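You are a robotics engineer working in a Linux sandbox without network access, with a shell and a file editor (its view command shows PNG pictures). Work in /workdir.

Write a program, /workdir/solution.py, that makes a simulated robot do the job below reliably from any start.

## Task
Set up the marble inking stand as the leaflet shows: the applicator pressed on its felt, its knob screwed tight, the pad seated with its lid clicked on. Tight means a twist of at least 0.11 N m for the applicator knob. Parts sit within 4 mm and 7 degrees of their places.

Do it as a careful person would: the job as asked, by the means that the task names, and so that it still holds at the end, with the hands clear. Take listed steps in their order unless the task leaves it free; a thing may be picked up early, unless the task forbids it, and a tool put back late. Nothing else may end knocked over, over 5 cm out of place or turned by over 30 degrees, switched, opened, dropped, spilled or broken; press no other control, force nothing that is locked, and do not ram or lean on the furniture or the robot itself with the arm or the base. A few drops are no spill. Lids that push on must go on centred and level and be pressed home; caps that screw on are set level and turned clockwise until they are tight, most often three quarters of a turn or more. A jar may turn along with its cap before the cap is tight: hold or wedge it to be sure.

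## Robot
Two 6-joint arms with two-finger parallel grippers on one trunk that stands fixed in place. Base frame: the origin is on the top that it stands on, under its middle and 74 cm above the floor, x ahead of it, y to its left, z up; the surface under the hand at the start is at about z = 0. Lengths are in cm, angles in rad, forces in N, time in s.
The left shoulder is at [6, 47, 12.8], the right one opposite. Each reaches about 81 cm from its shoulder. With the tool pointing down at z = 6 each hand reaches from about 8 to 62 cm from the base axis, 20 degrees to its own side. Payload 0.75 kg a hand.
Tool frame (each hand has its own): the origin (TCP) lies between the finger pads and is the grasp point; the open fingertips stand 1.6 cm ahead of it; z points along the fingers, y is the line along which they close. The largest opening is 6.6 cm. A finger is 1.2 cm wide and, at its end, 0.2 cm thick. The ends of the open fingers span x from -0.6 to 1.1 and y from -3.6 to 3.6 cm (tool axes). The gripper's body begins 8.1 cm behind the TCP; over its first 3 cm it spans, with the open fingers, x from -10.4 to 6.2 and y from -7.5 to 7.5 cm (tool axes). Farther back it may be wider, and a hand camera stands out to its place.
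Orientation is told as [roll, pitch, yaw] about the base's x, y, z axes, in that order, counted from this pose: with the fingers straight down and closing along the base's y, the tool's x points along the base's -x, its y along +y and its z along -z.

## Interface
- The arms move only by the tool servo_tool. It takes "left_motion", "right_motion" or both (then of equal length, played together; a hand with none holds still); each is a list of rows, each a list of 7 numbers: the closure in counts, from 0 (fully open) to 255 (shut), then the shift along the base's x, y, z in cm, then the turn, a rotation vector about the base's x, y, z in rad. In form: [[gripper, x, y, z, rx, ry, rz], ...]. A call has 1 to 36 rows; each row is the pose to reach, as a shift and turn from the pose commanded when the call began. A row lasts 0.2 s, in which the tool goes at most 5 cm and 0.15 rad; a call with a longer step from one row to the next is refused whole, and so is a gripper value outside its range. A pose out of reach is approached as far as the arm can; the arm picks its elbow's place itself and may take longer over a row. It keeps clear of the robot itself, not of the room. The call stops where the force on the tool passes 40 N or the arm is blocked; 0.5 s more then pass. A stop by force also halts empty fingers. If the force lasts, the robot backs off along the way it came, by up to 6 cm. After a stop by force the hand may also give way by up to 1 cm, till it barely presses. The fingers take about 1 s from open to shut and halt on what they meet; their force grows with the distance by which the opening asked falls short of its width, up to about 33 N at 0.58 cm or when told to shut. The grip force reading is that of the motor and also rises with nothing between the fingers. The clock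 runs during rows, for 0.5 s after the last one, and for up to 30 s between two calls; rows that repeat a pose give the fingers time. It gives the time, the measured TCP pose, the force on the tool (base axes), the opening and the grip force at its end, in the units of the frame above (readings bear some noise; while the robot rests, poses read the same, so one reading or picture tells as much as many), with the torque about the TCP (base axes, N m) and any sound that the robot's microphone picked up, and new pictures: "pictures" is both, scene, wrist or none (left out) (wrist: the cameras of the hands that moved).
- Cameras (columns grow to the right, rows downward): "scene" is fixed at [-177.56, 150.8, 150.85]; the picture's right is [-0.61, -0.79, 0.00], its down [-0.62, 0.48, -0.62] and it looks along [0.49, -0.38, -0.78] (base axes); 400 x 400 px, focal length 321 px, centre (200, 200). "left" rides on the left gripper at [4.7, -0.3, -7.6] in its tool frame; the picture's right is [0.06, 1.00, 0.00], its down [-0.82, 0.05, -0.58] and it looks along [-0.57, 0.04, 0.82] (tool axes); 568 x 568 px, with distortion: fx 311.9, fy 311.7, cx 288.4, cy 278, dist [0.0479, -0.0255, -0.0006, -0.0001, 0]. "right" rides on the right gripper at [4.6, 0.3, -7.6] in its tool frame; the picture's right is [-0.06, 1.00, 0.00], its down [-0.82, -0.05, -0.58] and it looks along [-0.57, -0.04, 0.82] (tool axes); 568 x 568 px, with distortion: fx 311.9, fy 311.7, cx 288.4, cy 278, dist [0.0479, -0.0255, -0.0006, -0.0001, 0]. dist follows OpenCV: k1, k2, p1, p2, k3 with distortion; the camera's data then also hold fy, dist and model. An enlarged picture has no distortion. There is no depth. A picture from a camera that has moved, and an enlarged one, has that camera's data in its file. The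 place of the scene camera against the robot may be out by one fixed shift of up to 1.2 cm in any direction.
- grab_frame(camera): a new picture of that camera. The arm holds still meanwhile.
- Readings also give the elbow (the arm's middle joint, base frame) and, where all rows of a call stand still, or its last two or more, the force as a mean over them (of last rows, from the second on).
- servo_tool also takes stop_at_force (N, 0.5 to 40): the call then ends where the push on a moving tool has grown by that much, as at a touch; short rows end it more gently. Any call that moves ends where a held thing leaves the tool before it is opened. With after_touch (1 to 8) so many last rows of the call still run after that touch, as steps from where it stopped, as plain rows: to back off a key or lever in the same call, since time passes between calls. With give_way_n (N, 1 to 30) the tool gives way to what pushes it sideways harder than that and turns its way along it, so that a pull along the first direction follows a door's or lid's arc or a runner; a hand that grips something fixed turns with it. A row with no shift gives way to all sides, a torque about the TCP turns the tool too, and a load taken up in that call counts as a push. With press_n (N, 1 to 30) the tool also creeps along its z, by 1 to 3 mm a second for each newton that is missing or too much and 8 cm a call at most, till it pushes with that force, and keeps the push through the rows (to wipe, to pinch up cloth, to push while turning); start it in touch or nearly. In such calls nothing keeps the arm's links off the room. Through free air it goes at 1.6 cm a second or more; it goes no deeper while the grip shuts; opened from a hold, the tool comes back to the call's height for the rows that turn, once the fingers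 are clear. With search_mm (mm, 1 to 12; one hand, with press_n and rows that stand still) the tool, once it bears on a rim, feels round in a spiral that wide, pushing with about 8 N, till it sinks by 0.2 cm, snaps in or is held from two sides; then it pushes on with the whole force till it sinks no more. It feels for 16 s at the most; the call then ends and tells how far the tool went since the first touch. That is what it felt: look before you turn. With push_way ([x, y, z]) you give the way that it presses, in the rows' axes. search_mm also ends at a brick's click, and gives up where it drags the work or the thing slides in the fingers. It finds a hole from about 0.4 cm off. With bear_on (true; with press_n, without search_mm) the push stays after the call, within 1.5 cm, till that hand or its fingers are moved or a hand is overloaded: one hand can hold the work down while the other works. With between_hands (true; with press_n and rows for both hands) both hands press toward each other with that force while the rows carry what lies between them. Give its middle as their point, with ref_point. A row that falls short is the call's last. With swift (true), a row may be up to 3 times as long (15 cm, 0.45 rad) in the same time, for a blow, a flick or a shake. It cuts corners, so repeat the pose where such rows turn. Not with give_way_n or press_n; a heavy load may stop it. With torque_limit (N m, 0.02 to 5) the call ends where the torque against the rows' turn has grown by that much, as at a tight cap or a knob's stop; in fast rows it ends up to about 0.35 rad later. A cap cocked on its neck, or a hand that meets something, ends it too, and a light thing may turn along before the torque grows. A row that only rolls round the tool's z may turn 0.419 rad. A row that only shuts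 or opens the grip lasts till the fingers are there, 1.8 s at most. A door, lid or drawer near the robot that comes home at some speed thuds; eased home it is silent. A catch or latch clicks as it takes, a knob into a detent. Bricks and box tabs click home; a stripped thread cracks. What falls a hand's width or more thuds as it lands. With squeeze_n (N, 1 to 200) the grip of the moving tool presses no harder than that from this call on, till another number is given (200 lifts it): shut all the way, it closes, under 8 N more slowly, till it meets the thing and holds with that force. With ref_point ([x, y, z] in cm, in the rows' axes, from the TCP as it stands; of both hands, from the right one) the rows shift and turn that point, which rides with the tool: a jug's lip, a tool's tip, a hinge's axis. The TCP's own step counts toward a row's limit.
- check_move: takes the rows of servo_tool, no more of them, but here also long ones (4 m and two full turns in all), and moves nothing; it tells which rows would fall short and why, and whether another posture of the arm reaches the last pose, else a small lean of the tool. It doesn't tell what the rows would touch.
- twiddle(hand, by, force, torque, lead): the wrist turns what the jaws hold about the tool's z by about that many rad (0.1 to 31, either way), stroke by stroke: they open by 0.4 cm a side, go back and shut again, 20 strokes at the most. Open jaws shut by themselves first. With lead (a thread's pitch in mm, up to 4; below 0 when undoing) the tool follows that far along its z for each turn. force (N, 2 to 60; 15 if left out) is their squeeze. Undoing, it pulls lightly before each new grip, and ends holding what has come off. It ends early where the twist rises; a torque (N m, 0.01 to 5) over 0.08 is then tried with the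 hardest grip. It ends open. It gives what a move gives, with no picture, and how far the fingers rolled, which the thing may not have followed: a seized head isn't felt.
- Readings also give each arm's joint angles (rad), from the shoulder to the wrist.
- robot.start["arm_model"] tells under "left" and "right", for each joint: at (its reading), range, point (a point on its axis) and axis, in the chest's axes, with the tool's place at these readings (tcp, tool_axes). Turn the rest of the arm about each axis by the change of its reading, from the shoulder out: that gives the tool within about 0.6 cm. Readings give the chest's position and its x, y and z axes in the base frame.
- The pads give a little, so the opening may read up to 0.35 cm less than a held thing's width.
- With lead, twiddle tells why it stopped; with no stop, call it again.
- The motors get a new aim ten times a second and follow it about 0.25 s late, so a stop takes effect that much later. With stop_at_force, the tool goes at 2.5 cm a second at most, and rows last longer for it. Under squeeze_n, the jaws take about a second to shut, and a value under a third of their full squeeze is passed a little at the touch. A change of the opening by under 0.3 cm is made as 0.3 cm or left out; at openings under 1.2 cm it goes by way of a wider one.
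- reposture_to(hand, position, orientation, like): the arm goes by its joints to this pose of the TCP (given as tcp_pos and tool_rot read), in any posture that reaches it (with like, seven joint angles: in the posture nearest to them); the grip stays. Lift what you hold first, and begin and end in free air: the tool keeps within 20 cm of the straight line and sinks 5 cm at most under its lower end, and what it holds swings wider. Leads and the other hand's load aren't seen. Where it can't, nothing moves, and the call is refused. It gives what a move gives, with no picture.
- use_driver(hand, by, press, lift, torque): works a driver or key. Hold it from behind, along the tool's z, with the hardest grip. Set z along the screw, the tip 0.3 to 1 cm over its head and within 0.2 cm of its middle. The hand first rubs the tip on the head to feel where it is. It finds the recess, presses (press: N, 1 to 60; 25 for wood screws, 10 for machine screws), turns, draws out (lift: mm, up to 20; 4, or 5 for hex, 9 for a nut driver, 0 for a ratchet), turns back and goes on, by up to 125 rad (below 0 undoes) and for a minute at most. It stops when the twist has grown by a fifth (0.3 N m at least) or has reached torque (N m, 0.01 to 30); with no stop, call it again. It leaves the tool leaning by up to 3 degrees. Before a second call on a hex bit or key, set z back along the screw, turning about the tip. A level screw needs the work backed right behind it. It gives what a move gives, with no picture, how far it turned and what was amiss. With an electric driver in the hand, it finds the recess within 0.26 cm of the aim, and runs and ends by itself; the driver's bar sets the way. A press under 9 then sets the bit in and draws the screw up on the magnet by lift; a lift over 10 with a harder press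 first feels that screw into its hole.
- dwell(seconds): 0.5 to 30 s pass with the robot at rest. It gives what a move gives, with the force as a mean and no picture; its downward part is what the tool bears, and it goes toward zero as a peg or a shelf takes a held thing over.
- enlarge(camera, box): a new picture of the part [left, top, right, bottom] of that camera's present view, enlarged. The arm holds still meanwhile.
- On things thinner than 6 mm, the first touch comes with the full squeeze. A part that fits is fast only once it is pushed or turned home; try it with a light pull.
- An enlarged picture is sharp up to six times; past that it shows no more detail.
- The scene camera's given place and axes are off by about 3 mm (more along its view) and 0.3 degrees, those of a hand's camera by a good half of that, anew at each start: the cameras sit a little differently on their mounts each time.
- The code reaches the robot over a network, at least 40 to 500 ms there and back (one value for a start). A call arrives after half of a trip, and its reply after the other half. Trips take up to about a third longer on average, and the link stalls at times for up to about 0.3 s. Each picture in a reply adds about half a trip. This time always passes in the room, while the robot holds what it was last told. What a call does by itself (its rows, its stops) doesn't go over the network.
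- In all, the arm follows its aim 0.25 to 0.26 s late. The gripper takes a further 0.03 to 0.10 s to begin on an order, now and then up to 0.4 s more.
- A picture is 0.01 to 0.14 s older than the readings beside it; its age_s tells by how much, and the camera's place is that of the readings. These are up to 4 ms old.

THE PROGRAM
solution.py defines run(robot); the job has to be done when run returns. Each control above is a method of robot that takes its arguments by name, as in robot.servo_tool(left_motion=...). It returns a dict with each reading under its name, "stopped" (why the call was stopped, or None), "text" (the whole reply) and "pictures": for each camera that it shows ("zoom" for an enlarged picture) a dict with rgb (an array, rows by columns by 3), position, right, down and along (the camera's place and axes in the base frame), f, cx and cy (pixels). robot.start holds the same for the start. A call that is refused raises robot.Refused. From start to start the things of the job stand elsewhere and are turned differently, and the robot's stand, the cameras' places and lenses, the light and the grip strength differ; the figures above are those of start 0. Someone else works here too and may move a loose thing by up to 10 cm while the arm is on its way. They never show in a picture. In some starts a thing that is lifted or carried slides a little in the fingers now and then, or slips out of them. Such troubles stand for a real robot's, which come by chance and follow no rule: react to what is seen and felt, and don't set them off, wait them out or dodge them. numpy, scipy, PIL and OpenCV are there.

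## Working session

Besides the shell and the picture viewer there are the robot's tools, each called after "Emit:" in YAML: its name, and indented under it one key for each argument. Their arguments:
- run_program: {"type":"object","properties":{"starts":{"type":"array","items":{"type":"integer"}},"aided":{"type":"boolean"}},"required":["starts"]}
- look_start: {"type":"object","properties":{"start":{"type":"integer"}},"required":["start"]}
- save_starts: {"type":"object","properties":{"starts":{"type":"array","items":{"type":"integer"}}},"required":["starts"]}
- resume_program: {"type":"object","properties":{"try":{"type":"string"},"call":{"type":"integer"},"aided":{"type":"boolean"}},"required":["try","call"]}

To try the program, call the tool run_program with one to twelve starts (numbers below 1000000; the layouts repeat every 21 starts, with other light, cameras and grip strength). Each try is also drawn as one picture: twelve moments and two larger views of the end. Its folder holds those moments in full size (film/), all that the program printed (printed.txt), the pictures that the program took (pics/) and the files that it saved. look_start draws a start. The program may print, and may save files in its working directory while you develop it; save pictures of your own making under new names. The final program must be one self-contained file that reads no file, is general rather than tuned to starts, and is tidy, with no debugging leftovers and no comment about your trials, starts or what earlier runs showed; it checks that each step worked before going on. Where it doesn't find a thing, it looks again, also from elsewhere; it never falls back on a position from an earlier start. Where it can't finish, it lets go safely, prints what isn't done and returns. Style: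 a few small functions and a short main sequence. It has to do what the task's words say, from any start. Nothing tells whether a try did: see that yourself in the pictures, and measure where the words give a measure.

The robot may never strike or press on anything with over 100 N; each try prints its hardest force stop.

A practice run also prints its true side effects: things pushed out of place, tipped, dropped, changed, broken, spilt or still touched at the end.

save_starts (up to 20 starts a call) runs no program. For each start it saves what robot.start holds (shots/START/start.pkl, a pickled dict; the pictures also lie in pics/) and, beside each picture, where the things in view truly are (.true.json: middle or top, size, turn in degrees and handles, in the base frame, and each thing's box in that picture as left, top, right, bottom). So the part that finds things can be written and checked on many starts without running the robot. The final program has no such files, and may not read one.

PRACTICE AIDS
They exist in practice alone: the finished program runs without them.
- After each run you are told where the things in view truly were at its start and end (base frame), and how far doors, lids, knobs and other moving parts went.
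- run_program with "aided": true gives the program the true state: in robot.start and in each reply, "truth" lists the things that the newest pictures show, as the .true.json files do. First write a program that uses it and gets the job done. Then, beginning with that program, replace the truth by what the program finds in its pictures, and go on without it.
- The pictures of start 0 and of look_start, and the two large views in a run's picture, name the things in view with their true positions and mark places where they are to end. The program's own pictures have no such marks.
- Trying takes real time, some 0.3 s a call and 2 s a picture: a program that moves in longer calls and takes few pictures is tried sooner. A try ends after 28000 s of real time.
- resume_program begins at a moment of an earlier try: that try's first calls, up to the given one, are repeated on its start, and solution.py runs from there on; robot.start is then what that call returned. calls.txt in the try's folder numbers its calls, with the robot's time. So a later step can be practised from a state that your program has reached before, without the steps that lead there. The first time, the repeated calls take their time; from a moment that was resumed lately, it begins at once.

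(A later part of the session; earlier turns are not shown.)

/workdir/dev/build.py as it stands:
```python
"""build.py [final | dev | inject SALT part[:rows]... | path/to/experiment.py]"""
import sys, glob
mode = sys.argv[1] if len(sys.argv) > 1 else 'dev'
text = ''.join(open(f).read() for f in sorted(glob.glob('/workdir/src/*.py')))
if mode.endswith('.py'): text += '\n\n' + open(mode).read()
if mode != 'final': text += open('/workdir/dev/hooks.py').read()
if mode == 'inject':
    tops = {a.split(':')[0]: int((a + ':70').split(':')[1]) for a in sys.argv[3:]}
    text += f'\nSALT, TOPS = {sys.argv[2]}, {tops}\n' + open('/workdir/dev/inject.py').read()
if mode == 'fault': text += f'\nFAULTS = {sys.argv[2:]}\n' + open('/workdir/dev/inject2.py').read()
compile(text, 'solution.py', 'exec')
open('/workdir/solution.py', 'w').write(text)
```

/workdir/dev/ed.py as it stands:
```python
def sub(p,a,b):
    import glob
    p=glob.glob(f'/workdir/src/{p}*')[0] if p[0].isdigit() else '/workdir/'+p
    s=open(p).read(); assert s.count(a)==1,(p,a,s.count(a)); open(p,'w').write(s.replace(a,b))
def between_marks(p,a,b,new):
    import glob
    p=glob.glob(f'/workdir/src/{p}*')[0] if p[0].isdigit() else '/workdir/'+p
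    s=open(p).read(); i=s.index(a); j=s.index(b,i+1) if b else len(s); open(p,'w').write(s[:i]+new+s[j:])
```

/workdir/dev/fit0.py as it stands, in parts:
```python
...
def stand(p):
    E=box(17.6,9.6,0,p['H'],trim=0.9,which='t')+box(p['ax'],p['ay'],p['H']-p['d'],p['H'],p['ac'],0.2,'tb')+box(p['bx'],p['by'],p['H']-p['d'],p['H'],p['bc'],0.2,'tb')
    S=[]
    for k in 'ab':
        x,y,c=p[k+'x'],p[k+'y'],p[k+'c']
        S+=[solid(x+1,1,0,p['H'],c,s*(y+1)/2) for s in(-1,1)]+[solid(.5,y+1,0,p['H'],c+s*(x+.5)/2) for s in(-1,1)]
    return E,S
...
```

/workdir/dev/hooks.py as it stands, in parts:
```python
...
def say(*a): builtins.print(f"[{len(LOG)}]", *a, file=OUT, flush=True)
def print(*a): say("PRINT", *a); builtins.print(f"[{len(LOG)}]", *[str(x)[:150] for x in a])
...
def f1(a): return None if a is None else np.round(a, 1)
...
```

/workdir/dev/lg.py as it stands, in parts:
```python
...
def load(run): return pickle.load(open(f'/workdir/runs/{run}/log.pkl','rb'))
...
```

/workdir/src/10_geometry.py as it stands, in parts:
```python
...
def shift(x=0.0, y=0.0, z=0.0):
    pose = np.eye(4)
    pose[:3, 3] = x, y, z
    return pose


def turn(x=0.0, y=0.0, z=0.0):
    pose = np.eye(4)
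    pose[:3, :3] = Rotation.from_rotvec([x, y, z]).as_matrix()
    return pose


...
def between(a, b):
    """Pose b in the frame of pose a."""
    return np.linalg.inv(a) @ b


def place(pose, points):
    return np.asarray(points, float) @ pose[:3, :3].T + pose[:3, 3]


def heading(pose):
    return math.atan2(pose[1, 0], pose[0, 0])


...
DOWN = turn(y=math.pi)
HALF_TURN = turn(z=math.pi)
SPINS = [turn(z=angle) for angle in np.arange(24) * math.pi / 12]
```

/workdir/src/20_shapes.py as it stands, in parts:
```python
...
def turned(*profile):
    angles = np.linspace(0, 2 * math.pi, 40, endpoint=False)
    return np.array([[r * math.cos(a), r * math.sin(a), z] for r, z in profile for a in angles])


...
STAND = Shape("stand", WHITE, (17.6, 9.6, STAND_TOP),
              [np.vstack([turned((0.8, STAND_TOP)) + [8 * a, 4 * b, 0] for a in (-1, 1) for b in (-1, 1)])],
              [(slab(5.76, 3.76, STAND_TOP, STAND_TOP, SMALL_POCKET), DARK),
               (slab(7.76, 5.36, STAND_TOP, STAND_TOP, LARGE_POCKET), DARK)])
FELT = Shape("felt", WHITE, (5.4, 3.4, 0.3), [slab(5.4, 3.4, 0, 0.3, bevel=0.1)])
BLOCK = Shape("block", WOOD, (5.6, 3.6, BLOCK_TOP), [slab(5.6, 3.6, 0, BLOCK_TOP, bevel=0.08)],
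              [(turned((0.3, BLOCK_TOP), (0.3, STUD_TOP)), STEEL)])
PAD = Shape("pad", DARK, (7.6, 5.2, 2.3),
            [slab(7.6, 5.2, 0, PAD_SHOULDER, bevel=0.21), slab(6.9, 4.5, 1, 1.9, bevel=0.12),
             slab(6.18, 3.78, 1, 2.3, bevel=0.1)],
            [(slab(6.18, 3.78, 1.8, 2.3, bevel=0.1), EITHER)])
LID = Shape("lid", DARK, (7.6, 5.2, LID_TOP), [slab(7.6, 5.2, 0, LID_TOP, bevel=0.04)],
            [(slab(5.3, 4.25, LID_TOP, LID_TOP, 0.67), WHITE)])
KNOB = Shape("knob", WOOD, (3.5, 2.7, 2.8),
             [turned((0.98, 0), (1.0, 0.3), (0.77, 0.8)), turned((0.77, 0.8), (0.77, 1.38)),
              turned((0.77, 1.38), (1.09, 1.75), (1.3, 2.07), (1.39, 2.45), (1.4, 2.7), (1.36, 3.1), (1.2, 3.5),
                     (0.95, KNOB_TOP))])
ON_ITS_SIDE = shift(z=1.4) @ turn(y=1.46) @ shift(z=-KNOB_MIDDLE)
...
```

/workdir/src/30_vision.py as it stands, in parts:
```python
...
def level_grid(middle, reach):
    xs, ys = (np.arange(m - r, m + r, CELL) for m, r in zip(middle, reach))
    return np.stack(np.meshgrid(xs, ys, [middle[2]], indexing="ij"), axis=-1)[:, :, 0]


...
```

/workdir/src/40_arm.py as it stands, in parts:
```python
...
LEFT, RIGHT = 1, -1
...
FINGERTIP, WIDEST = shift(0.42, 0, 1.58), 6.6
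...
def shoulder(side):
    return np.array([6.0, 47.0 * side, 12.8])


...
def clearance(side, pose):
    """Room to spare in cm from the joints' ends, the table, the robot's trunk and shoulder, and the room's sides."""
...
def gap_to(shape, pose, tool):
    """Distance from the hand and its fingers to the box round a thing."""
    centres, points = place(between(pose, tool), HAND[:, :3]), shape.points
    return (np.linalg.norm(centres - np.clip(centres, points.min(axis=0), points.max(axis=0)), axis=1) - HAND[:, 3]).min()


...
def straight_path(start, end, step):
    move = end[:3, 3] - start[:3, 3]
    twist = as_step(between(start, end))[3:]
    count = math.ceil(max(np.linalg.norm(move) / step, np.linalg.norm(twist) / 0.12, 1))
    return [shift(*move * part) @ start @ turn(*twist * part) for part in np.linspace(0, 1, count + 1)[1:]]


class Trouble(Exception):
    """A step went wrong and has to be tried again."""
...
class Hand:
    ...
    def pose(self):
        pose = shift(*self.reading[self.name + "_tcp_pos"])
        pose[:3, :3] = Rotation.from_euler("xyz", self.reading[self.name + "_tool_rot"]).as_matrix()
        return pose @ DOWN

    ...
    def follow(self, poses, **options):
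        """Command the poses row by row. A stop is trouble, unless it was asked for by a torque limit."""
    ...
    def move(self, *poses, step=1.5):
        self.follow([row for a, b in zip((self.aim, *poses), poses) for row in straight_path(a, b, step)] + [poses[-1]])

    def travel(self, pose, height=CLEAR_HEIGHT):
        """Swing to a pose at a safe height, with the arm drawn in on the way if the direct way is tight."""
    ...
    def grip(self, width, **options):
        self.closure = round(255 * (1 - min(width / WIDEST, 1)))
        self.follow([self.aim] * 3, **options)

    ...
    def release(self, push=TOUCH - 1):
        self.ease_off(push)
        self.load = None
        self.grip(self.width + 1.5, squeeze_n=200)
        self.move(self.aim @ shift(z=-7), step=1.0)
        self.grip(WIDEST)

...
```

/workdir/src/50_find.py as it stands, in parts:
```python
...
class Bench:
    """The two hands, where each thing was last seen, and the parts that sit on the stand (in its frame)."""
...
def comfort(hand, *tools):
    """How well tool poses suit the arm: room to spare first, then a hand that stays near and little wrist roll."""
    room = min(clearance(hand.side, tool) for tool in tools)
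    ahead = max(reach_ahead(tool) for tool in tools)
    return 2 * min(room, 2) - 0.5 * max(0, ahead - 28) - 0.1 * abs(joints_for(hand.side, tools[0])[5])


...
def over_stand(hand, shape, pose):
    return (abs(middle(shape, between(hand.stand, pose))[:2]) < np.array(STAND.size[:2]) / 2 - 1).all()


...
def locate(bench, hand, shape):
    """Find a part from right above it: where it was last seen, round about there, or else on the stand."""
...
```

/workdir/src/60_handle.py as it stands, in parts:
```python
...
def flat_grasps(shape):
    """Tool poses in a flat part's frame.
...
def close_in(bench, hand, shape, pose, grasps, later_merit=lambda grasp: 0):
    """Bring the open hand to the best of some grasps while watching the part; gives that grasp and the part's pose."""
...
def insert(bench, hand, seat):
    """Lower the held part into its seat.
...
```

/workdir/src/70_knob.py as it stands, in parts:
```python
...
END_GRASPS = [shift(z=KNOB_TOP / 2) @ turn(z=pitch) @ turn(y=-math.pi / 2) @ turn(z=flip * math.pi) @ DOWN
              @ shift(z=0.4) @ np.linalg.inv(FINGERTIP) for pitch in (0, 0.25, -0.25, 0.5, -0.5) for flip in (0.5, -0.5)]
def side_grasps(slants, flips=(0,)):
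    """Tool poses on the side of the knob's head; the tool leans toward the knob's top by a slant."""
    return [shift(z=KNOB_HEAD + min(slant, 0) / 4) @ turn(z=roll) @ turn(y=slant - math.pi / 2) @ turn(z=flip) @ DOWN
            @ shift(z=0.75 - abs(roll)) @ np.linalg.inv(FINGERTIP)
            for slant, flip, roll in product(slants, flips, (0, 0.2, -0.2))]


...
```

```bash
cd /workdir && cat > /tmp/e.py <<'E'
import numpy as np,glob,math
exec(''.join(open(f).read() for f in sorted(glob.glob('/workdir/src/*.py'))))
np.set_printoptions(precision=1,suppress=True,linewidth=200)
G=side_grasps((0.7,0.6,0.8))+side_grasps((0, 0.2, 0.4, -0.2, -0.4), (0, math.pi)) + END_GRASPS
def room(pose): return max(min(clearance(LEFT,pose@g@shift(z=-b)) for b in (0,3.5,7)) for g in G)
for az in (0,-0.5,-1.0,-1.57):
  for d in (12,13,14,15,16):
    print(az,d,np.array([room(shift(6+d*math.cos(az),47+d*math.sin(az),0)@turn(z=az+a)@ON_ITS_SIDE) for a in np.arange(12)*math.pi/6]))
E
python3 /tmp/e.py; grep -h "LOCATED knob" runs/0[4-8]*/out.txt | grep -o "(\[[^]]*\], [0-9]*)$" | python3 -c "
import sys,math
r=[]
for l in sys.stdin:
    (x,y,z),t=eval(l); r.append((round(math.hypot(x-6,abs(y)-47),1),x,y))
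print(sorted(set(r))[:14])"
```

```text
0 12 [ 0.7 -0.6 -1.2  0.2 -1.1 -1.6 -0.4 -1.6 -1.1  0.2 -1.7 -0.5]
0 13 [ 1.7  0.3 -0.3  1.1 -0.1 -0.6  0.6 -0.6 -0.1  0.9 -0.8  0.5]
0 14 [2.7 1.1 0.7 2.1 0.8 0.4 1.6 0.4 0.9 0.9 0.1 1.5]
0 15 [3.6 2.1 1.7 3.  1.4 1.4 2.5 1.4 1.9 0.9 1.  2.4]
0 16 [4.2 3.1 2.7 3.8 2.4 2.4 3.4 2.3 2.9 0.9 2.  3.4]
-0.5 12 [ 0.7 -0.5 -1.2  0.2 -1.1 -1.6 -0.4 -1.6 -1.1  0.2 -1.2 -0.5]
-0.5 13 [ 1.7  0.5 -0.3  1.1 -0.1 -0.6  0.6 -0.6 -0.1  1.1 -0.3  0.5]
-0.5 14 [2.7 1.5 0.7 2.1 0.9 0.4 1.6 0.4 0.9 2.1 0.7 1.5]
-0.5 15 [3.6 2.4 1.7 3.  1.9 1.4 2.5 1.4 1.9 3.  1.7 2.4]
-0.5 16 [4.2 3.4 2.7 3.8 2.9 2.4 3.4 2.4 2.9 3.8 2.7 3.4]
-1.0 12 [ 0.7 -0.5 -1.2  0.2 -1.1 -1.6 -0.4 -1.6 -1.1  0.2 -1.2 -0.5]
-1.0 13 [ 1.7  0.5 -0.3  1.1 -0.1 -0.6  0.6 -0.6 -0.1  1.1 -0.3  0.5]
-1.0 14 [2.7 1.5 0.7 2.1 0.9 0.4 1.6 0.4 0.9 2.1 0.7 1.5]
-1.0 15 [3.6 2.4 1.7 3.  1.9 1.4 2.5 1.4 1.9 3.  1.7 2.4]
-1.0 16 [4.2 3.4 2.7 3.8 2.9 2.4 3.4 2.4 2.9 3.8 2.7 3.4]
-1.57 12 [ 0.7 -0.5 -1.2  0.2 -1.1 -1.6 -0.4 -1.6 -1.1  0.2 -1.2 -0.5]
-1.57 13 [ 1.7  0.5 -0.3  1.1 -0.1 -0.6  0.6 -0.6 -0.1  1.1 -0.3  0.5]
-1.57 14 [2.7 1.5 0.7 2.1 0.9 0.4 1.6 0.4 0.9 2.1 0.7 1.5]
-1.57 15 [3.6 2.4 1.7 3.  1.9 1.4 2.5 1.4 1.9 3.  1.7 2.4]
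-1.57 16 [4.2 3.4 2.7 3.8 2.9 2.4 3.4 2.4 2.9 3.8 2.7 3.4]
[(14.1, 4.9, 32.9), (14.2, 18.5, 40.3), (14.6, 15.4, 35.8), (14.7, 11.6, 33.4), (14.7, 15.5, 35.8), (14.8, 13.0, 34.0), (15.6, 10.0, 31.9), (16.0, 12.9, 32.6), (16.0, 16.0, 34.5), (16.3, 17.1, 35.0), (16.4, 9.4, -31.0), (16.4, 17.1, 34.9), (16.5, 12.4, 31.8), (17.3, 8.9, -29.9)]
```

```bash
cd /workdir && cp -r src old/src_090 && python3 - <<'E'
import sys; sys.path.insert(0,'dev')
from ed import sub, between_marks
between_marks('60','def locate_in_reach','def lift(hand)','''def way_out(bench, hand, shape, pose):
    """The turn whose x axis leads a part away from the trunk, the arm's foot and other things, and not far afield."""
    crowd = np.vstack([turned((6, 0)), turned((12, 0)) + shoulder(hand.side)]
                      + [place(where, thing.points) for thing, where in bench.known.items() if thing.name != shape.name])

    def merit(spin):
        way = pose[:2, 3] + np.outer((2, 4, 6), spin[:2, 0])
        return cdist(way, crowd[:, :2]).min(axis=1).sum() - 0.7 * abs(way[-1, 0] - hand.stand[0, 3])

    return max(SPINS, key=merit)


def slide(bench, hand, shape, pose, way, cm=6):
    """Drag a flat part along the table with the fingertips on its top."""
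    top = shift(*pose[:2, 3], place(pose, np.vstack(shape.pieces))[:, 2].max() + 0.5) @ way
    close_in(bench, hand, shape, pose, [between(pose, top @ turn(y=pitch) @ spin @ DOWN @ np.linalg.inv(FINGERTIP))
                                        for pitch, spin in product((0.2, 0.4), SPINS[::3])])
    hand.grip(2)
    hand.follow([hand.aim] * 10 + straight_path(hand.aim, shift(*cm * way[:3, 0]) @ hand.aim, 0.4),
                press_n=3, push_way=[0, 0, -1])
    hand.release()


def locate_in_reach(bench, hand, shape):
    """Find a flat part; if it is hemmed in, or proves hard to get hold of, first slide it into the open."""
    pose = locate(bench, hand, shape)
    free = any(clearance(hand.side, pose @ grasp) > 2 and gap_to(STAND, hand.stand, pose @ grasp) > 0.3
               for grasp in flat_grasps(shape))
    if over_stand(hand, shape, pose) or free and bench.troubles not in (3, 5):
        return pose
    slide(bench, hand, shape, pose, way_out(bench, hand, shape, pose))
    return locate(bench, hand, shape)


''')
E
cat > dev/wedge.py <<'E'
"""each flat part is first set down and shoved flush against the stand (or the pad against the lid)"""
_lift0, PUT, BENCH, _init, _slide = lift, [], [], Bench.__init__, slide
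def _init2(self, robot): _init(self, robot); BENCH.append(self)
Bench.__init__ = _init2
def slide(bench, hand, shape, pose, way, cm=6):
    say("SLIDE", shape.name, f1(pose[:2, 3]), f1(way[:2, 0]), cm); _slide(bench, hand, shape, pose, way, cm)
def lift(hand):
    _lift0(hand)
    shape, bench = hand.load, BENCH[0]
    if shape in PUT or shape is KNOB: return
    PUT.append(shape)
    rng = np.random.default_rng(int(hand.robot.start["pictures"]["scene"]["rgb"].sum()) + len(PUT))
    host, at = STAND, hand.stand
    if shape is PAD and rng.random() < 0.7:
        host, at = LID, bench.known[LID]
    at = shift(*at[:2, 3]) @ turn(z=heading(at))
    gap = 2.2 if host is STAND else 3
    goals = [(at @ shift(rng.uniform(-4, 4) * (host is STAND), s * (host.size[1] / 2 + shape.size[1] / 2 + gap)) @ f, at @ turn(z=-s * math.pi / 2)) for s in (1, -1) for f in (np.eye(4), HALF_TURN)]
    goal, way = max(goals, key=lambda g: comfort(hand, g[0] @ np.linalg.inv(hand.held)) + 0.05 * hand.side * g[0][1, 3])
    tool = goal @ np.linalg.inv(hand.held)
    say("WEDGE", shape.name, host.name, f1(goal[:2, 3]), round(clearance(hand.side, tool), 1))
    hand.travel(shift(z=5) @ tool)
    for h in (3, 2, 1.5, 1, 0.5, 0, -0.5, -1):
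        if hand.push < 6: hand.move(shift(z=h) @ tool)
    hand.release()
    bench.known[shape] = goal
    _slide(bench, hand, shape, locate(bench, hand, shape), shift(*-way[:3, 3]) @ way, gap + 1.2)
    raise Trouble("wedged")
E
python3 dev/build.py dev/wedge.py
cat > /tmp/d.py <<'E'
import pickle,sys,numpy as np,glob,math,re
exec(''.join(open(f).read() for f in sorted(glob.glob('/workdir/src/*.py'))))
S={s.name:s for s in (FELT,BLOCK,PAD,LID)}
rows=[]
for d in sorted(glob.glob('runs/08[067]_*')):
    L=pickle.load(open(d+'/log.pkl','rb')); last=None; st={}
    for i,e in enumerate(L):
        for f in e.get('fits',[]):
            if f[0]=='stand' and f[4]>0.7: st[e['side']]=f[3]
            if f[6]=='locate' and f[0] in S and f[4]>0.6: last=(f[0],f[3],e['side'],e['n'])
        if e['call']=='check_move' and last:
            name,pose,side,n=last; last=None
            rows.append((round(max(gap_to(STAND,st[side],pose@g) for g in flat_grasps(S[name])),1),d[5:],n,name,pose[:3,3].round(1)))
rows.sort(key=lambda r:r[0])
for r in rows[:10]: print(*r)
E
python3 /tmp/d.py
```

```text
0.7 087_start544 266 pad [25.3 -8.2  1.3]
0.9 087_start544 254 pad [25.2 -8.3  1.3]
2.6 086_start530 326 lid [ 21.6 -17.3   0.8]
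3.2 080_start509 300 lid [ 21.5 -17.3   0.8]
3.9 087_start540 259 lid [ 24.4 -18.    0.7]
4.2 087_start544 240 pad [ 25.9 -14.5  -0.2]
4.3 080_start506 114 block [24.9 14.4  0.6]
4.5 086_start527 114 block [24.8 14.3  0.7]
4.5 087_start548 119 block [25.  14.3  0.5]
4.9 087_start537 78 block [23.5 12.4  0.2]
```

Emit:
run_program:
  starts: [556,557,558,559,560,561]
  aided: true

```text
start 556: the program ran to its end; ended at 1242 s after 579 calls; force stops 0; side effects: none; picture: runs/091_start556/film.png
truly, at the start (base frame, cm): marble inking stand middle [19.9, 3.0, 1.1], turned -143.0 degrees; applicator block middle [6.6, 23.8, 1.9], turned 46.0 degrees; solvent pad lid middle [21.8, -21.7, 1.5], turned -145.0 degrees; craft foil roll middle [68.0, -53.0, 7.5], turned 90.0 degrees; applicator parts board middle [18.3, 25.1, 0.8], turned -89.0 degrees; solvent pad board middle [14.8, -27.1, 0.4], turned -104.0 degrees; inking leaflet middle [47.0, -8.8, 13.3], turned -106.0 degrees
truly, at the end (base frame, cm): marble inking stand middle [20.0, 2.9, 1.1], turned -143.0 degrees; applicator block middle [23.7, 5.8, 3.2], turned -145.0 degrees; small solvent pad middle [17.1, 0.7, 2.6], turned 37.0 degrees; applicator knob middle [23.7, 5.8, 5.7], turned 141.0 degrees; solvent pad lid middle [17.1, 0.7, 3.5], turned -143.0 degrees; solvent pad board middle [14.8, -27.1, 0.4], turned -104.0 degrees; applicator parts board middle [18.2, 26.8, 0.8], turned -89.0 degrees
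[57] felt: wedged
[166] block: wedged
[403] pad: wedged
[504] lid: wedged
[579] The inking stand is set up.

start 557: the program ran to its end; ended at 1330 s after 612 calls; force stops 0; side effects: none; picture: runs/091_start557/film.png
truly, at the start (base frame, cm): marble inking stand middle [18.8, 0.4, 1.1], turned 41.0 degrees; applicator block middle [2.6, 22.4, 1.5], turned -76.0 degrees; solvent pad lid middle [27.7, -20.6, 0.7], turned -25.0 degrees; craft foil roll middle [68.0, -53.0, 7.5], turned 90.0 degrees; blank tag carton middle [67.0, 48.0, 3.0], turned -98.0 degrees; applicator parts board middle [16.6, 22.3, 0.8], turned -85.0 degrees; solvent pad board middle [10.4, -24.9, 0.4], turned -86.0 degrees; inking leaflet middle [45.2, -5.4, 13.3], turned -94.0 degrees
truly, at the end (base frame, cm): marble inking stand middle [18.9, 0.4, 1.1], turned 41.0 degrees; white blending felt middle [15.3, -2.5, 1.6], turned -141.0 degrees; applicator block middle [15.4, -2.6, 3.2], turned 39.0 degrees; small solvent pad middle [21.7, 2.8, 2.6], turned 41.0 degrees; applicator knob middle [15.4, -2.6, 5.7], turned -78.0 degrees; solvent pad lid middle [21.7, 2.8, 3.5], turned -139.0 degrees; solvent pad board middle [10.4, -24.9, 0.4], turned -86.0 degrees; applicator parts board middle [16.1, 24.7, 0.8], turned -90.0 degrees
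[59] felt: wedged
[89] felt: the felt does not sit in its place
[232] block: wedged
[464] pad: wedged
[554] lid: wedged
[612] The inking stand is set up.

start 558: the program ran to its end; ended at 1392 s after 628 calls; force stops 1, the hardest at 40 N; side effects: none; picture: runs/091_start558/film.png
truly, at the start (base frame, cm): marble inking stand middle [16.8, -2.8, 1.1], turned -90.0 degrees; applicator block middle [22.9, 12.6, 1.5], turned -151.0 degrees; small solvent pad middle [21.9, -20.2, 1.2], turned 151.0 degrees; solvent pad lid middle [-3.3, -21.9, 1.5], turned -19.0 degrees; craft foil roll middle [63.0, -58.0, 7.5], turned 90.0 degrees; blank tag carton middle [62.0, 43.0, 3.0], turned -98.0 degrees; applicator parts board middle [7.8, 19.9, 0.8], turned -95.0 degrees; inking leaflet middle [43.5, -4.7, 13.3], turned -99.0 degrees
truly, at the end (base frame, cm): marble inking stand middle [16.6, -2.8, 1.1], turned -89.0 degrees; applicator block middle [16.5, 2.0, 3.2], turned -91.0 degrees; small solvent pad middle [16.6, -6.4, 2.6], turned -89.0 degrees; solvent pad lid middle [16.6, -6.4, 3.5], turned -89.0 degrees; solvent pad board middle [4.3, -26.6, 0.4], turned -92.0 degrees; applicator parts board middle [7.8, 19.9, 0.8], turned -95.0 degrees
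[63] felt: wedged
[179] block: wedged
[371] pad: the pad has moved
[424] pad: wedged
[523] lid: wedged
[559] lid: the right arm was stopped: stopped in row 12 (right hand): the force on the tool passed its limit at 40 N (the readings are from after the stop);
[628] The inking stand is set up.

start 559: the program ran to its end; ended at 1075 s after 545 calls; force stops 0; side effects: none; picture: runs/091_start559/film.png
truly, at the start (base frame, cm): marble inking stand middle [20.8, 3.2, 1.1], turned -145.0 degrees; applicator block middle [27.8, 26.3, 2.3], turned -62.0 degrees; craft foil roll middle [68.0, -53.0, 7.5], turned 90.0 degrees; applicator parts board middle [19.4, 24.7, 0.8], turned -87.0 degrees; solvent pad board middle [9.4, -23.7, 0.4], turned -112.0 degrees
truly, at the end (base frame, cm): marble inking stand middle [20.8, 3.2, 1.1], turned -145.0 degrees; white blending felt middle [24.5, 5.9, 1.6], turned -146.0 degrees; applicator block middle [24.7, 5.9, 3.2], turned 33.0 degrees; small solvent pad middle [17.9, 1.2, 2.6], turned -145.0 degrees; applicator knob middle [24.7, 5.9, 5.7], turned -179.0 degrees; solvent pad lid middle [17.9, 1.2, 3.5], turned 35.0 degrees; solvent pad board middle [9.4, -23.7, 0.4], turned -112.0 degrees; applicator parts board middle [19.3, 25.5, 0.8], turned -88.0 degrees
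[59] felt: wedged
[176] block: wedged
[396] pad: wedged
[480] lid: wedged
[545] The inking stand is set up.

start 560: the program ran to its end; ended at 1167 s after 529 calls; force stops 0; side effects: stand pad on the floor; picture: runs/091_start560/film.png
truly, at the start (base frame, cm): marble inking stand middle [20.2, -1.1, 1.1], turned 3.0 degrees; applicator block middle [21.2, 17.3, 2.3], turned -122.0 degrees; small solvent pad middle [26.3, -35.9, 1.2], turned 78.0 degrees; solvent pad lid middle [2.1, -18.8, 1.1], turned 116.0 degrees; craft foil roll middle [68.0, -53.0, 7.5], turned 90.0 degrees; inking leaflet middle [49.2, 11.6, 13.3], turned -93.0 degrees; applicator parts board middle [14.8, 25.4, 0.8], turned -86.0 degrees; solvent pad board middle [13.6, -23.8, 0.4], turned -100.0 degrees; blank tag carton middle [67.0, 48.0, 3.0], turned -98.0 degrees
truly, at the end (base frame, cm): marble inking stand middle [20.2, -1.1, 1.1], turned 3.0 degrees; white blending felt middle [15.7, -1.2, 1.6], turned 0.0 degrees; applicator block middle [15.5, -1.3, 3.2], turned -179.0 degrees; small solvent pad middle [-10.2, -22.9, -72.8], turned -162.0 degrees; applicator knob middle [15.5, -1.3, 5.7], turned -36.0 degrees; solvent pad lid middle [2.1, -18.8, 1.1], turned 116.0 degrees; solvent pad board middle [13.6, -23.8, 0.4], turned -100.0 degrees; applicator parts board middle [14.8, 25.4, 0.8], turned -86.0 degrees
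[66] felt: wedged
[222] block: wedged
[446] pad: the right arm has no room there
[465] pad: the fingers missed
[488] pad: the left arm has no room there
[501] pad: the pad has moved
[505] pad: the left arm has no room there
[514] pad: the left arm has no room there
[523] pad: the left arm has no room there
[527] pad: the left arm has no room there
[529] Not done: the pad seated in the large pocket, the lid clicked on

start 561: the program ran to its end; ended at 1415 s after 624 calls; force stops 0; side effects: none; picture: runs/091_start561/film.png
truly, at the start (base frame, cm): marble inking stand middle [23.7, 0.4, 1.1], turned 84.0 degrees; applicator block middle [2.3, 22.2, 1.9], turned -17.0 degrees; small solvent pad middle [21.0, -26.0, 2.0], turned 179.0 degrees; solvent pad lid middle [23.9, -17.4, 1.3], turned -176.0 degrees; craft foil roll middle [68.0, -53.0, 7.5], turned 90.0 degrees; blank tag carton middle [67.0, 48.0, 3.0], turned -98.0 degrees; applicator parts board middle [15.1, 24.2, 0.8], turned -111.0 degrees; solvent pad board middle [14.3, -24.7, 0.4], turned -112.0 degrees; inking leaflet middle [46.2, 7.5, 13.3], turned -87.0 degrees
truly, at the end (base frame, cm): marble inking stand middle [24.1, 0.5, 1.1], turned 84.0 degrees; applicator block middle [23.6, -4.1, 3.2], turned 82.0 degrees; small solvent pad middle [24.5, 4.1, 2.6], turned -96.0 degrees; applicator knob middle [23.6, -4.1, 5.7], turned -88.0 degrees; solvent pad lid middle [24.5, 4.1, 3.5], turned 84.0 degrees; solvent pad board middle [14.2, -24.7, 0.4], turned -112.0 degrees; applicator parts board middle [15.1, 24.2, 0.8], turned -111.0 degrees
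[66] felt: wedged
[80] felt: something is in the way of the fingers
[207] block: wedged
[443] pad: wedged
[553] lid: wedged
[624] The inking stand is set up.
```

```bash
cd /workdir; awk -F'[][]' '$2>=405 && $2<=490' runs/091_start560/out.txt | cut -c1-165; echo; awk -F'[][]' '$2>=523 && $2<=580' runs/091_start558/out.txt | cut -c1-165
```

```text
[407]   locate pad 4 [ 25.9 -35.6  -0.3] lean 3 su 0.90/1.00 [([26.3, -35.9, 1.2], 0)]
[407]   LOCATED pad (array([ 25.9, -35.6,  -0.3]), 3) ([26.3, -35.9, 1.2], 0)
[411]    take pad moved [ 1.   0.3  2.8  0.4 -1.9 -0.5] su 0.84/1.00 at [-2.6  2.1 99.2]
[414]    take pad moved [ 1.6  1.3  0.3 -4.7 -0.7 -0.4] su 0.88/1.00 at [-2.5  1.5 62.1]
[416]    take pad moved [ 0.2  1.8 -0.   1.7 -0.  -0.1] su 0.81/1.00 at [ 0.7  1.4 31.3]
[418]   seize pad right lean 5 w 5.09 Fz 5.2 [-4.5 -1.5  8.3]
[420]    hold pad [ 0.7  0.5  0.2  1.2 -0.6 -0.2] su 0.84/0.93 w 5.09 tips [-5.1 -0.3  8.2]
[420] WEDGE pad lid [ -6.3 -23.9] 4.0
[432]   HEARD thud, thud STOP None
[436]   locate pad 4 [ -6.4 -26.5   0.4] lean 38 su 0.61/1.00 [([-10.2, -22.9, -72.8], 0)]
[436]   locate pad 13 [  4.  -21.5  -2.4] lean 9 su 0.56/1.00 [([-10.2, -22.9, -72.8], 0)]
[436]   locate pad 13 [  4.  -21.5  -2.4] lean 9 su 0.56/1.00 [([-10.2, -22.9, -72.8], 0)]
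[438]   locate pad 4 [ -6.5 -30.6  -3.2] lean 30 su 0.73/1.00 [([-10.2, -22.9, -72.8], 0)]
[438]   locate pad 13 [  2.4 -18.7  -1.1] lean 16 su 0.66/0.63 [([-10.2, -22.9, -72.8], 0)]
[438]   locate pad 13 [  2.4 -18.7  -1.1] lean 16 su 0.66/0.63 [([-10.2, -22.9, -72.8], 0)]
[441]   locate pad 4 [23.1 -2.   1.5] lean 31 su 0.58/1.00 [([-10.2, -22.9, -72.8], 0)]
[441]   locate pad 13 [21.7 -1.6  3.3] lean 3 su 0.60/1.00 [([-10.2, -22.9, -72.8], 0)]
[441]   locate pad 13 [21.7 -2.2  3.3] lean 3 su 0.60/1.00 [([-10.2, -22.9, -72.8], 0)]
[441]   LOCATED pad (array([21.7, -2.2,  3.3]), 3) ([-10.2, -22.9, -72.8], 0)
[445]    take pad moved [ 18.9   3.   -5.  -26.1   0.2   0.6] su 0.68/1.00 at [-19.1  -3.1 101.3]
[446]    ROOM -7.7 slide close_in
[446] PRINT pad: the right arm has no room there
[448] stand right [20.  -1.9  0.1 -0.   0.   0. ] 0.88/0.90
[448] INSPECT pad False [-0.6 -0.5 -2.5] tilt 6.4 su 0.62/0.93 true [-351.  -201.8 -754.    15.     0. ]
[450]   locate pad 4 [23.4 -1.8  1.4] lean 8 su 0.65/1.00 [([-10.2, -22.9, -72.8], 0)]
[450]   locate pad 13 [20.4 -2.1  2.6] lean 28 su 0.41/1.00 [([-10.2, -22.9, -72.8], 0)]
[450]   locate pad 13 [23.4 -1.8  1.4] lean 8 su 0.64/1.00 [([-10.2, -22.9, -72.8], 0)]
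[450]   LOCATED pad (array([23.4, -1.8,  1.4]), 8) ([-10.2, -22.9, -72.8], 0)
[454]    take pad moved [ 0.6  0.7  1.1 -1.1  0.2 -0.7] su 0.64/1.00 at [  1.4  -0.1 104.3]
[457]    take pad moved [ 2.3  0.9 -2.3  1.9 -0.4  1. ] su 0.51/1.00 at [-0.3  0.5 65.9]
[459]    take pad moved [-2.8 -0.1  1.1 -0.4 -5.4 -0.9] su 0.49/1.00 at [ 4.8  0.7 30.2]
[461]    take pad moved [-8.6 -2.5  5.4 -0.3  2.2  0.1] su 0.56/1.00 at [ 8.3 -2.3 25.8]
[463]    take pad moved [-1.1 -0.4  1.2  0.4 -0.1  0.3] su 0.53/1.00 at [ 2.5 -0.8 30.5]
[465]   seize pad right lean 4 w 0.0 Fz 1.4 None
[465] PRINT pad: the fingers missed
[478] survey {'stand': [19.3, -0.5], 'lid': [0.8, -19.4], 'pad': [22.1, 34.5], 'block': [15.6, -2.0], 'felt': [16.5, -0.5], 'knob': [15.7, -2.0]}
[480] stand left [21.7  0.5 -0.4  0.1 -0.   0.1] 0.84/0.95
[483]   locate pad 4 [17.6 33.9  1.2] lean 25 su 0.23/0.85 [([-10.2, -22.9, -72.8], 0)]
[483]   locate pad 13 [16.9 33.5 -1.3] lean 23 su 0.23/0.87 [([-10.2, -22.9, -72.8], 0)]
[483]   locate pad 13 [16.9 33.5 -1.3] lean 23 su 0.23/0.87 [([-10.2, -22.9, -72.8], 0)]
[486]   locate pad 4 [24.6  0.5  2. ] lean 27 su 0.62/1.00 [([-10.2, -22.9, -72.8], 0)]
[486]   locate pad 13 [22.3  0.4  4.5] lean 9 su 0.52/1.00 [([-10.2, -22.9, -72.8], 0)]
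[486]   locate pad 13 [24.6  0.5  2. ] lean 27 su 0.62/1.00 [([-10.2, -22.9, -72.8], 0)]
[488]   locate pad 4 [24.8  0.5  1.9] lean 28 su 0.64/1.00 [([-10.2, -22.9, -72.8], 0)]
[488]   locate pad 13 [21.   0.1  0.8] lean 8 su 0.30/1.00 [([-10.2, -22.9, -72.8], 0)]
[488]   locate pad 13 [24.   0.5  2. ] lean 28 su 0.65/1.00 [([-10.2, -22.9, -72.8], 0)]
[488]   LOCATED pad (array([24. ,  0.5,  2. ]), 28) ([-10.2, -22.9, -72.8], 0)
[488]    ROOM -2.9 seize close_in
[488]   seize pad left lean 1 w 6.59 Fz 0.8 None
[488] PRINT pad: the left arm has no room there
[490] stand left [21.6  0.5 -0.6  0.1 -0.   0.1] 0.87/0.88
[490] INSPECT pad False [-0.7  0.7 -2.3] tilt 8.2 su 0.74/0.93 true [-351.  -201.8 -754.    15.     0. ]

[523] PRINT lid: wedged
[525] stand right [17.5 -5.  -0.2 -0.  -0.1 -1.6] 0.84/0.94
[527]   locate lid 4 [10.7 -9.4 -0.2] lean 4 su 0.68/1.00 [([9.3, -7.2, 0.7], 0)]
[527]   locate lid 13 [10.7 -9.4 -0.2] lean 5 su 0.68/1.00 [([9.3, -7.2, 0.7], 0)]
[527]   locate lid 13 [10.7 -9.4 -0.2] lean 5 su 0.68/1.00 [([9.3, -7.2, 0.7], 0)]
[529]   locate lid 4 [10.7 -9.2 -0.2] lean 5 su 0.97/1.00 [([9.3, -7.2, 0.7], 0)]
[529]   LOCATED lid (array([10.7, -9.2, -0.2]), 5) ([9.3, -7.2, 0.7], 0)
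[529] SLIDE lid [10.7 -9.2] [0. 1.] 6
[533]    take lid moved [-2.3 -1.4  3.3  1.3  2.1 -0.3] su 0.92/1.00 at [ -0.4   4.7 106.3]
[536]    take lid moved [-1.5  0.3 -0.6 -0.6 -0.4  0.1] su 0.98/1.00 at [-1.1 -0.2 73.4]
[538]    take lid moved [-2.1 -0.4 -0.4  0.5  0.1 -0.1] su 0.92/1.00 at [-2.6  1.6 44.4]
[540]    take lid moved [ 0.2 -0.2  0.1  0.2 -0.   0. ] su 0.95/1.00 at [-0.7  0.5 43.9]
[542]    ROOM -0.8 locate_in_reach slide
[543]    ROOM -0.8 release ease_off
[544]    ROOM -0.7 slide release
[545]    ROOM -0.9 slide release
[546]    ROOM -0.9 slide release
[547]    ROOM -0.9 locate look_over
[549]   locate lid 4 [11.  -4.8 -0.5] lean 6 su 0.80/1.00 [([9.2, -2.6, 0.7], 0)]
[551]   locate lid 4 [10.7 -4.8 -0.3] lean 6 su 0.78/1.00 [([9.2, -2.6, 0.7], 0)]
[551]   LOCATED lid (array([10.7, -4.8, -0.3]), 6) ([9.2, -2.6, 0.7], 0)
[555]    take lid moved [-4.1 -2.7 -5.5 -3.9  0.8  1.1] su 0.88/1.00 at [  5.   -0.1 101.8]
[558]    take lid moved [-2.7 -3.4  0.6 -0.2 -0.3  0.4] su 0.93/1.00 at [-2.3  4.8 56.8]
[559]   HEARD None STOP stopped in row 12 (right hand): the force on the tool passed its limit at 40 N (the readings are from after the stop); the commanded pose is 
[559]   seize lid right lean 23 w 6.6 Fz 0.6 None
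[559] PRINT lid: the right arm was stopped: stopped in row 12 (right hand): the force on the tool passed its limit at 40 N (the readings are from after the stop); th
[561] stand right [17.6 -5.  -0.2 -0.1 -0.1 -1.6] 0.88/0.92
[563]   locate lid 4 [10.4 -4.7 -0.9] lean 5 su 0.75/1.00 [([9.2, -2.6, 0.7], 0)]
[563]   LOCATED lid (array([10.4, -4.7, -0.9]), 5) ([9.2, -2.6, 0.7], 0)
[563] SLIDE lid [10.4 -4.7] [-0.5 -0.9] 6
[567]    take lid moved [-3.   2.1  4.   0.3  1.8 -0.7] su 0.75/1.00 at [  5.7   1.6 108.5]
[570]    take lid moved [-2.4 -0.3  0.5  1.6 -0.5 -0. ] su 0.83/1.00 at [ 3.  -2.6 73.6]
[572]    take lid moved [-1.7 -0.4  0.3 -1.   0.1 -0. ] su 0.85/1.00 at [ 3.6 -2.2 43.9]
[574]    take lid moved [ 0.2 -0.6 -0.  -0.2  0.   0. ] su 0.85/1.00 at [ 1.  -3.3 43.7]
[576]    ROOM -0.1 locate_in_reach slide
[577]    ROOM 0.0 release ease_off
[578]    ROOM -0.0 slide release
[579]    ROOM 0.1 slide release
```

```bash
cd /workdir && python3 - <<'E'
import sys; sys.path.insert(0,'dev')
from ed import sub, between_marks
between_marks('60','def way_out','def slide','''def way_out(bench, hand, shape, pose):
    """The turn whose x axis leads a part away from the robot and other things, but not toward the table's edge."""
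    footprints = [place(where, level_grid((0, 0, 0), np.array(thing.size[:2]) / 2)).reshape(-1, 3)
                  for thing, where in bench.known.items() if thing.name != shape.name]
    crowd = np.vstack([turned((5, 0)), turned((11, 0)) + shoulder(hand.side), *footprints])

    def merit(spin):
        way = pose[:2, 3] + np.outer((2, 4, 6), spin[:2, 0])
        return cdist(way, crowd[:, :2]).min(axis=1).sum() - 3 * max(0, abs(way[-1, 0] - 16) - 13)

    return max(SPINS, key=merit)


''')
between_marks('60','def locate_in_reach','def lift(hand)','''def locate_in_reach(bench, hand, shape):
    """Find a flat part; if it is hemmed in, or proves hard to get hold of, first slide it into the open."""
    pose = locate(bench, hand, shape)
    for stubborn in (bench.troubles in (3, 5), False):
        free = any(clearance(hand.side, pose @ grasp) > 2 and gap_to(STAND, hand.stand, pose @ grasp) > 0.3
                   for grasp in flat_grasps(shape))
        if (stubborn or not free) and not over_stand(hand, shape, pose):
            slide(bench, hand, shape, pose, way_out(bench, hand, shape, pose))
            pose = locate(bench, hand, shape)
    return pose


''')
sub('dev/wedge.py',"if shape is PAD and rng.random() < 0.7:","if shape is PAD and bench.known[LID][0, 3] > 12:")
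E
for r in 556 557 559 561; do grep -E "WEDGE|SLIDE|PRINT|  seize " runs/091_start$r/out.txt | grep -v knob | cut -c1-62 | tr '\n' '|' | sed 's/   seize//g; s/ PRINT//g; s/lean //g'; echo; done; awk -F'[][]' '$2>=66 && $2<=100' runs/091_start561/out.txt | cut -c1-150 | head -24
```

```text
[27] felt left 3 w 3.33 Fz 2.9 [ 5.2  1.2 -2.2]|[29] WEDGE felt stand [17.1 12.6] 4.4|[57] felt: wedged|[74] felt left 4 w 3.33 Fz -0.2 [-4.4  0.4  1.4]|[135] block left 8 w 3.49 Fz 8.4 [ 3.9 -0.2  7.6]|[137] WEDGE block stand [17.5 11.4] 4.7|[166] block: wedged|[170] SLIDE block [17.6 10.2] [-0.7  0.7] 6|[203] block left 6 w 3.49 Fz 9.3 [-3.4 -1.4  8.7]|[371] pad right 3 w 5.09 Fz 7.6 [ 4.4 -0.8  7.7]|[373] WEDGE pad lid [ 27.3 -28.7] 2.9|[403] pad: wedged|[424] pad right 17 w 5.09 Fz 2.7 [-5.4  3.7 11.2]|[467] lid right 2 w 5.12 Fz 7.6 [2.8 0.3 2.8]|[469] WEDGE lid stand [24.5 -3.9] 5.7|[504] lid: wedged|[508] SLIDE lid [24.1 -2.5] [ 0.5 -0.9] 6|[541] lid right 3 w 5.12 Fz 4.7 [4.2 0.1 4.5]|[579] The inking stand is set up.|
[27] felt left 1 w 3.34 Fz 3.5 [-5.1 -1.4 -2. ]|[29] WEDGE felt stand [14.6  8.9] 3.0|[59] felt: wedged|[78] felt left 3 w 5.34 Fz 1.1 [-0.3 -1.9  1. ]|[89] felt: the felt does not sit in its place|[200] block left 6 w 3.49 Fz 6.9 [ 3.7 -0.1  7.5]|[202] WEDGE block stand [15.3  9.4] 4.3|[232] block: wedged|[236] SLIDE block [17.2  8.2] [-0.9  0.5] 6|[269] block left 17 w 3.48 Fz 5.4 [4.4 1.  7. ]|[435] pad right 3 w 5.1 Fz 5.2 [-4.2  0.4  6.9]|[437] WEDGE pad lid [ 22.6 -27.3] 3.7|[464] pad: wedged|[488] pad right 2 w 5.08 Fz -0.2 [-1.6 -3.5  9.4]|[520] lid right 8 w 5.12 Fz 4.8 [3.4 0.1 3.5]|[522] WEDGE lid stand [22.3 -8.6] 6.2|[554] lid: wedged|[558] SLIDE lid [20.7 -7. ] [ 0.9 -0.5] 6|[589] lid right 2 w 5.12 Fz 3.6 [-3.9 -0.4  4.3]|[612] The inking stand is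 set up.|
[27] felt left 1 w 3.34 Fz 3.1 [ 4.6  0.6 -3.3]|[29] WEDGE felt stand [17.8 12.4] 4.3|[59] felt: wedged|[76] felt left 2 w 5.34 Fz 2.8 [0.9 0.8 1. ]|[142] block left 1 w 3.48 Fz 6.3 [ 4.2 -0.4  7.2]|[144] WEDGE block stand [15.   9.7] 4.2|[176] block: wedged|[180] SLIDE block [15.3  9. ] [-0.3  1. ] 6|[214] block left 14 w 3.48 Fz 2.2 [-4.6  1.1 14. |[363] pad right 2 w 5.08 Fz 1.7 [-0.7  0.5  8.1]|[365] WEDGE pad lid [ 20.7 -22.4] 4.0|[396] pad: wedged|[415] pad right 7 w 5.12 Fz 5.1 [-4.1  1.6  9.5]|[449] lid right 5 w 5.12 Fz 5.1 [3.5 0.5 3.3]|[451] WEDGE lid stand [24.8 -4.4] 5.6|[480] lid: wedged|[484] SLIDE lid [24.1 -2.3] [ 0.3 -1. ] 6|[517] lid right 2 w 5.12 Fz 4.3 [-5.2 -1.3  3.8]|[545] The inking stand is set up.|
[31] felt left 2 w 3.34 Fz 1.6 [-4.8  0.9 -1.4]|[33] WEDGE felt stand [15.6 -1.6] 2.9|[66] felt: wedged|[80] felt right 2 w 5.36 Fz 28.3 None|[80] felt: something is in the way of the fingers|[106] felt right 2 w 5.36 Fz 2.4 [-0.2  0.5  0.7]|[172] block left 13 w 3.48 Fz 6.0 [4.7 1.  6.9]|[174] WEDGE block stand [14.9 -0.5] 2.7|[207] block: wedged|[213] SLIDE block [17.1 -1.4] [-0.5  0.9] 6|[248] block right 13 w 3.48 Fz 2.4 [ 4.3 -1.3  6.|[409] pad right 1 w 5.1 Fz 1.5 [-3.6 -0.8  8.7]|[411] WEDGE pad stand [14.8 -2.3] 3.0|[443] pad: wedged|[449] SLIDE pad [16.9 -2.7] [-0.5  0.9] 6|[484] pad left 8 w 5.1 Fz 3.0 [4.3 0.7 6.4]|[521] lid right 10 w 5.12 Fz 2.3 [-3.7  0.2  3.6]|[523] WEDGE lid stand [15.1  2.5] 2.9|[553] lid: wedged|[559] SLIDE lid [17.5  2.3] [-0.9  0.5] 6|[592] lid left 2 w 5.12 Fz 4.4 [ 4.7 -0.2  4.4]|[624] The inking stand is set up.|
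[66] PRINT felt: wedged
[70] stand right [24.7  0.1 -0.  -0.   0.   1.5] 0.93/0.91
[72]   locate felt 4 [17.4 -2.  -0.2] lean 2 su 1.00/1.00 [([16.7, -1.7, 0.2], 0)]
[72]   LOCATED felt (array([17.4, -2. , -0.2]), 2) ([16.7, -1.7, 0.2], 0)
[76]    take felt moved [ 0.5  0.7 -0.4 -0.9 -0.8  0.2] su 1.00/1.00 at [-0.2  0.4 87.1]
[79]    take felt moved [0.4 1.7 0.3 0.3 0.2 0.3] su 1.00/1.00 at [-1.3  2.  50.5]
[80]   seize felt right lean 2 w 5.36 Fz 28.3 None
[80] PRINT felt: something is in the way of the fingers
[91] stand right [24.8 -0.1 -0.1 -0.  -0.   1.5] 0.99/0.91
[93]   locate felt 4 [17.3 -2.1 -0.3] lean 1 su 1.00/1.00 [([16.7, -1.7, 0.2], 0)]
[93]   LOCATED felt (array([17.3, -2.1, -0.3]), 1) ([16.7, -1.7, 0.2], 0)
[97]    take felt moved [-1.  -1.1  1.9  0.4 -0.4  0.2] su 1.00/1.00 at [ 4.5  1.4 82.5]
[100]    take felt moved [-0.7 -1.2 -0.1 -0.4  0.3  0.2] su 1.00/1.00 at [ 4.8  2.5 48.6]
```

```bash
cd /workdir; python3 dev/build.py dev
```

```text
(no output)
```

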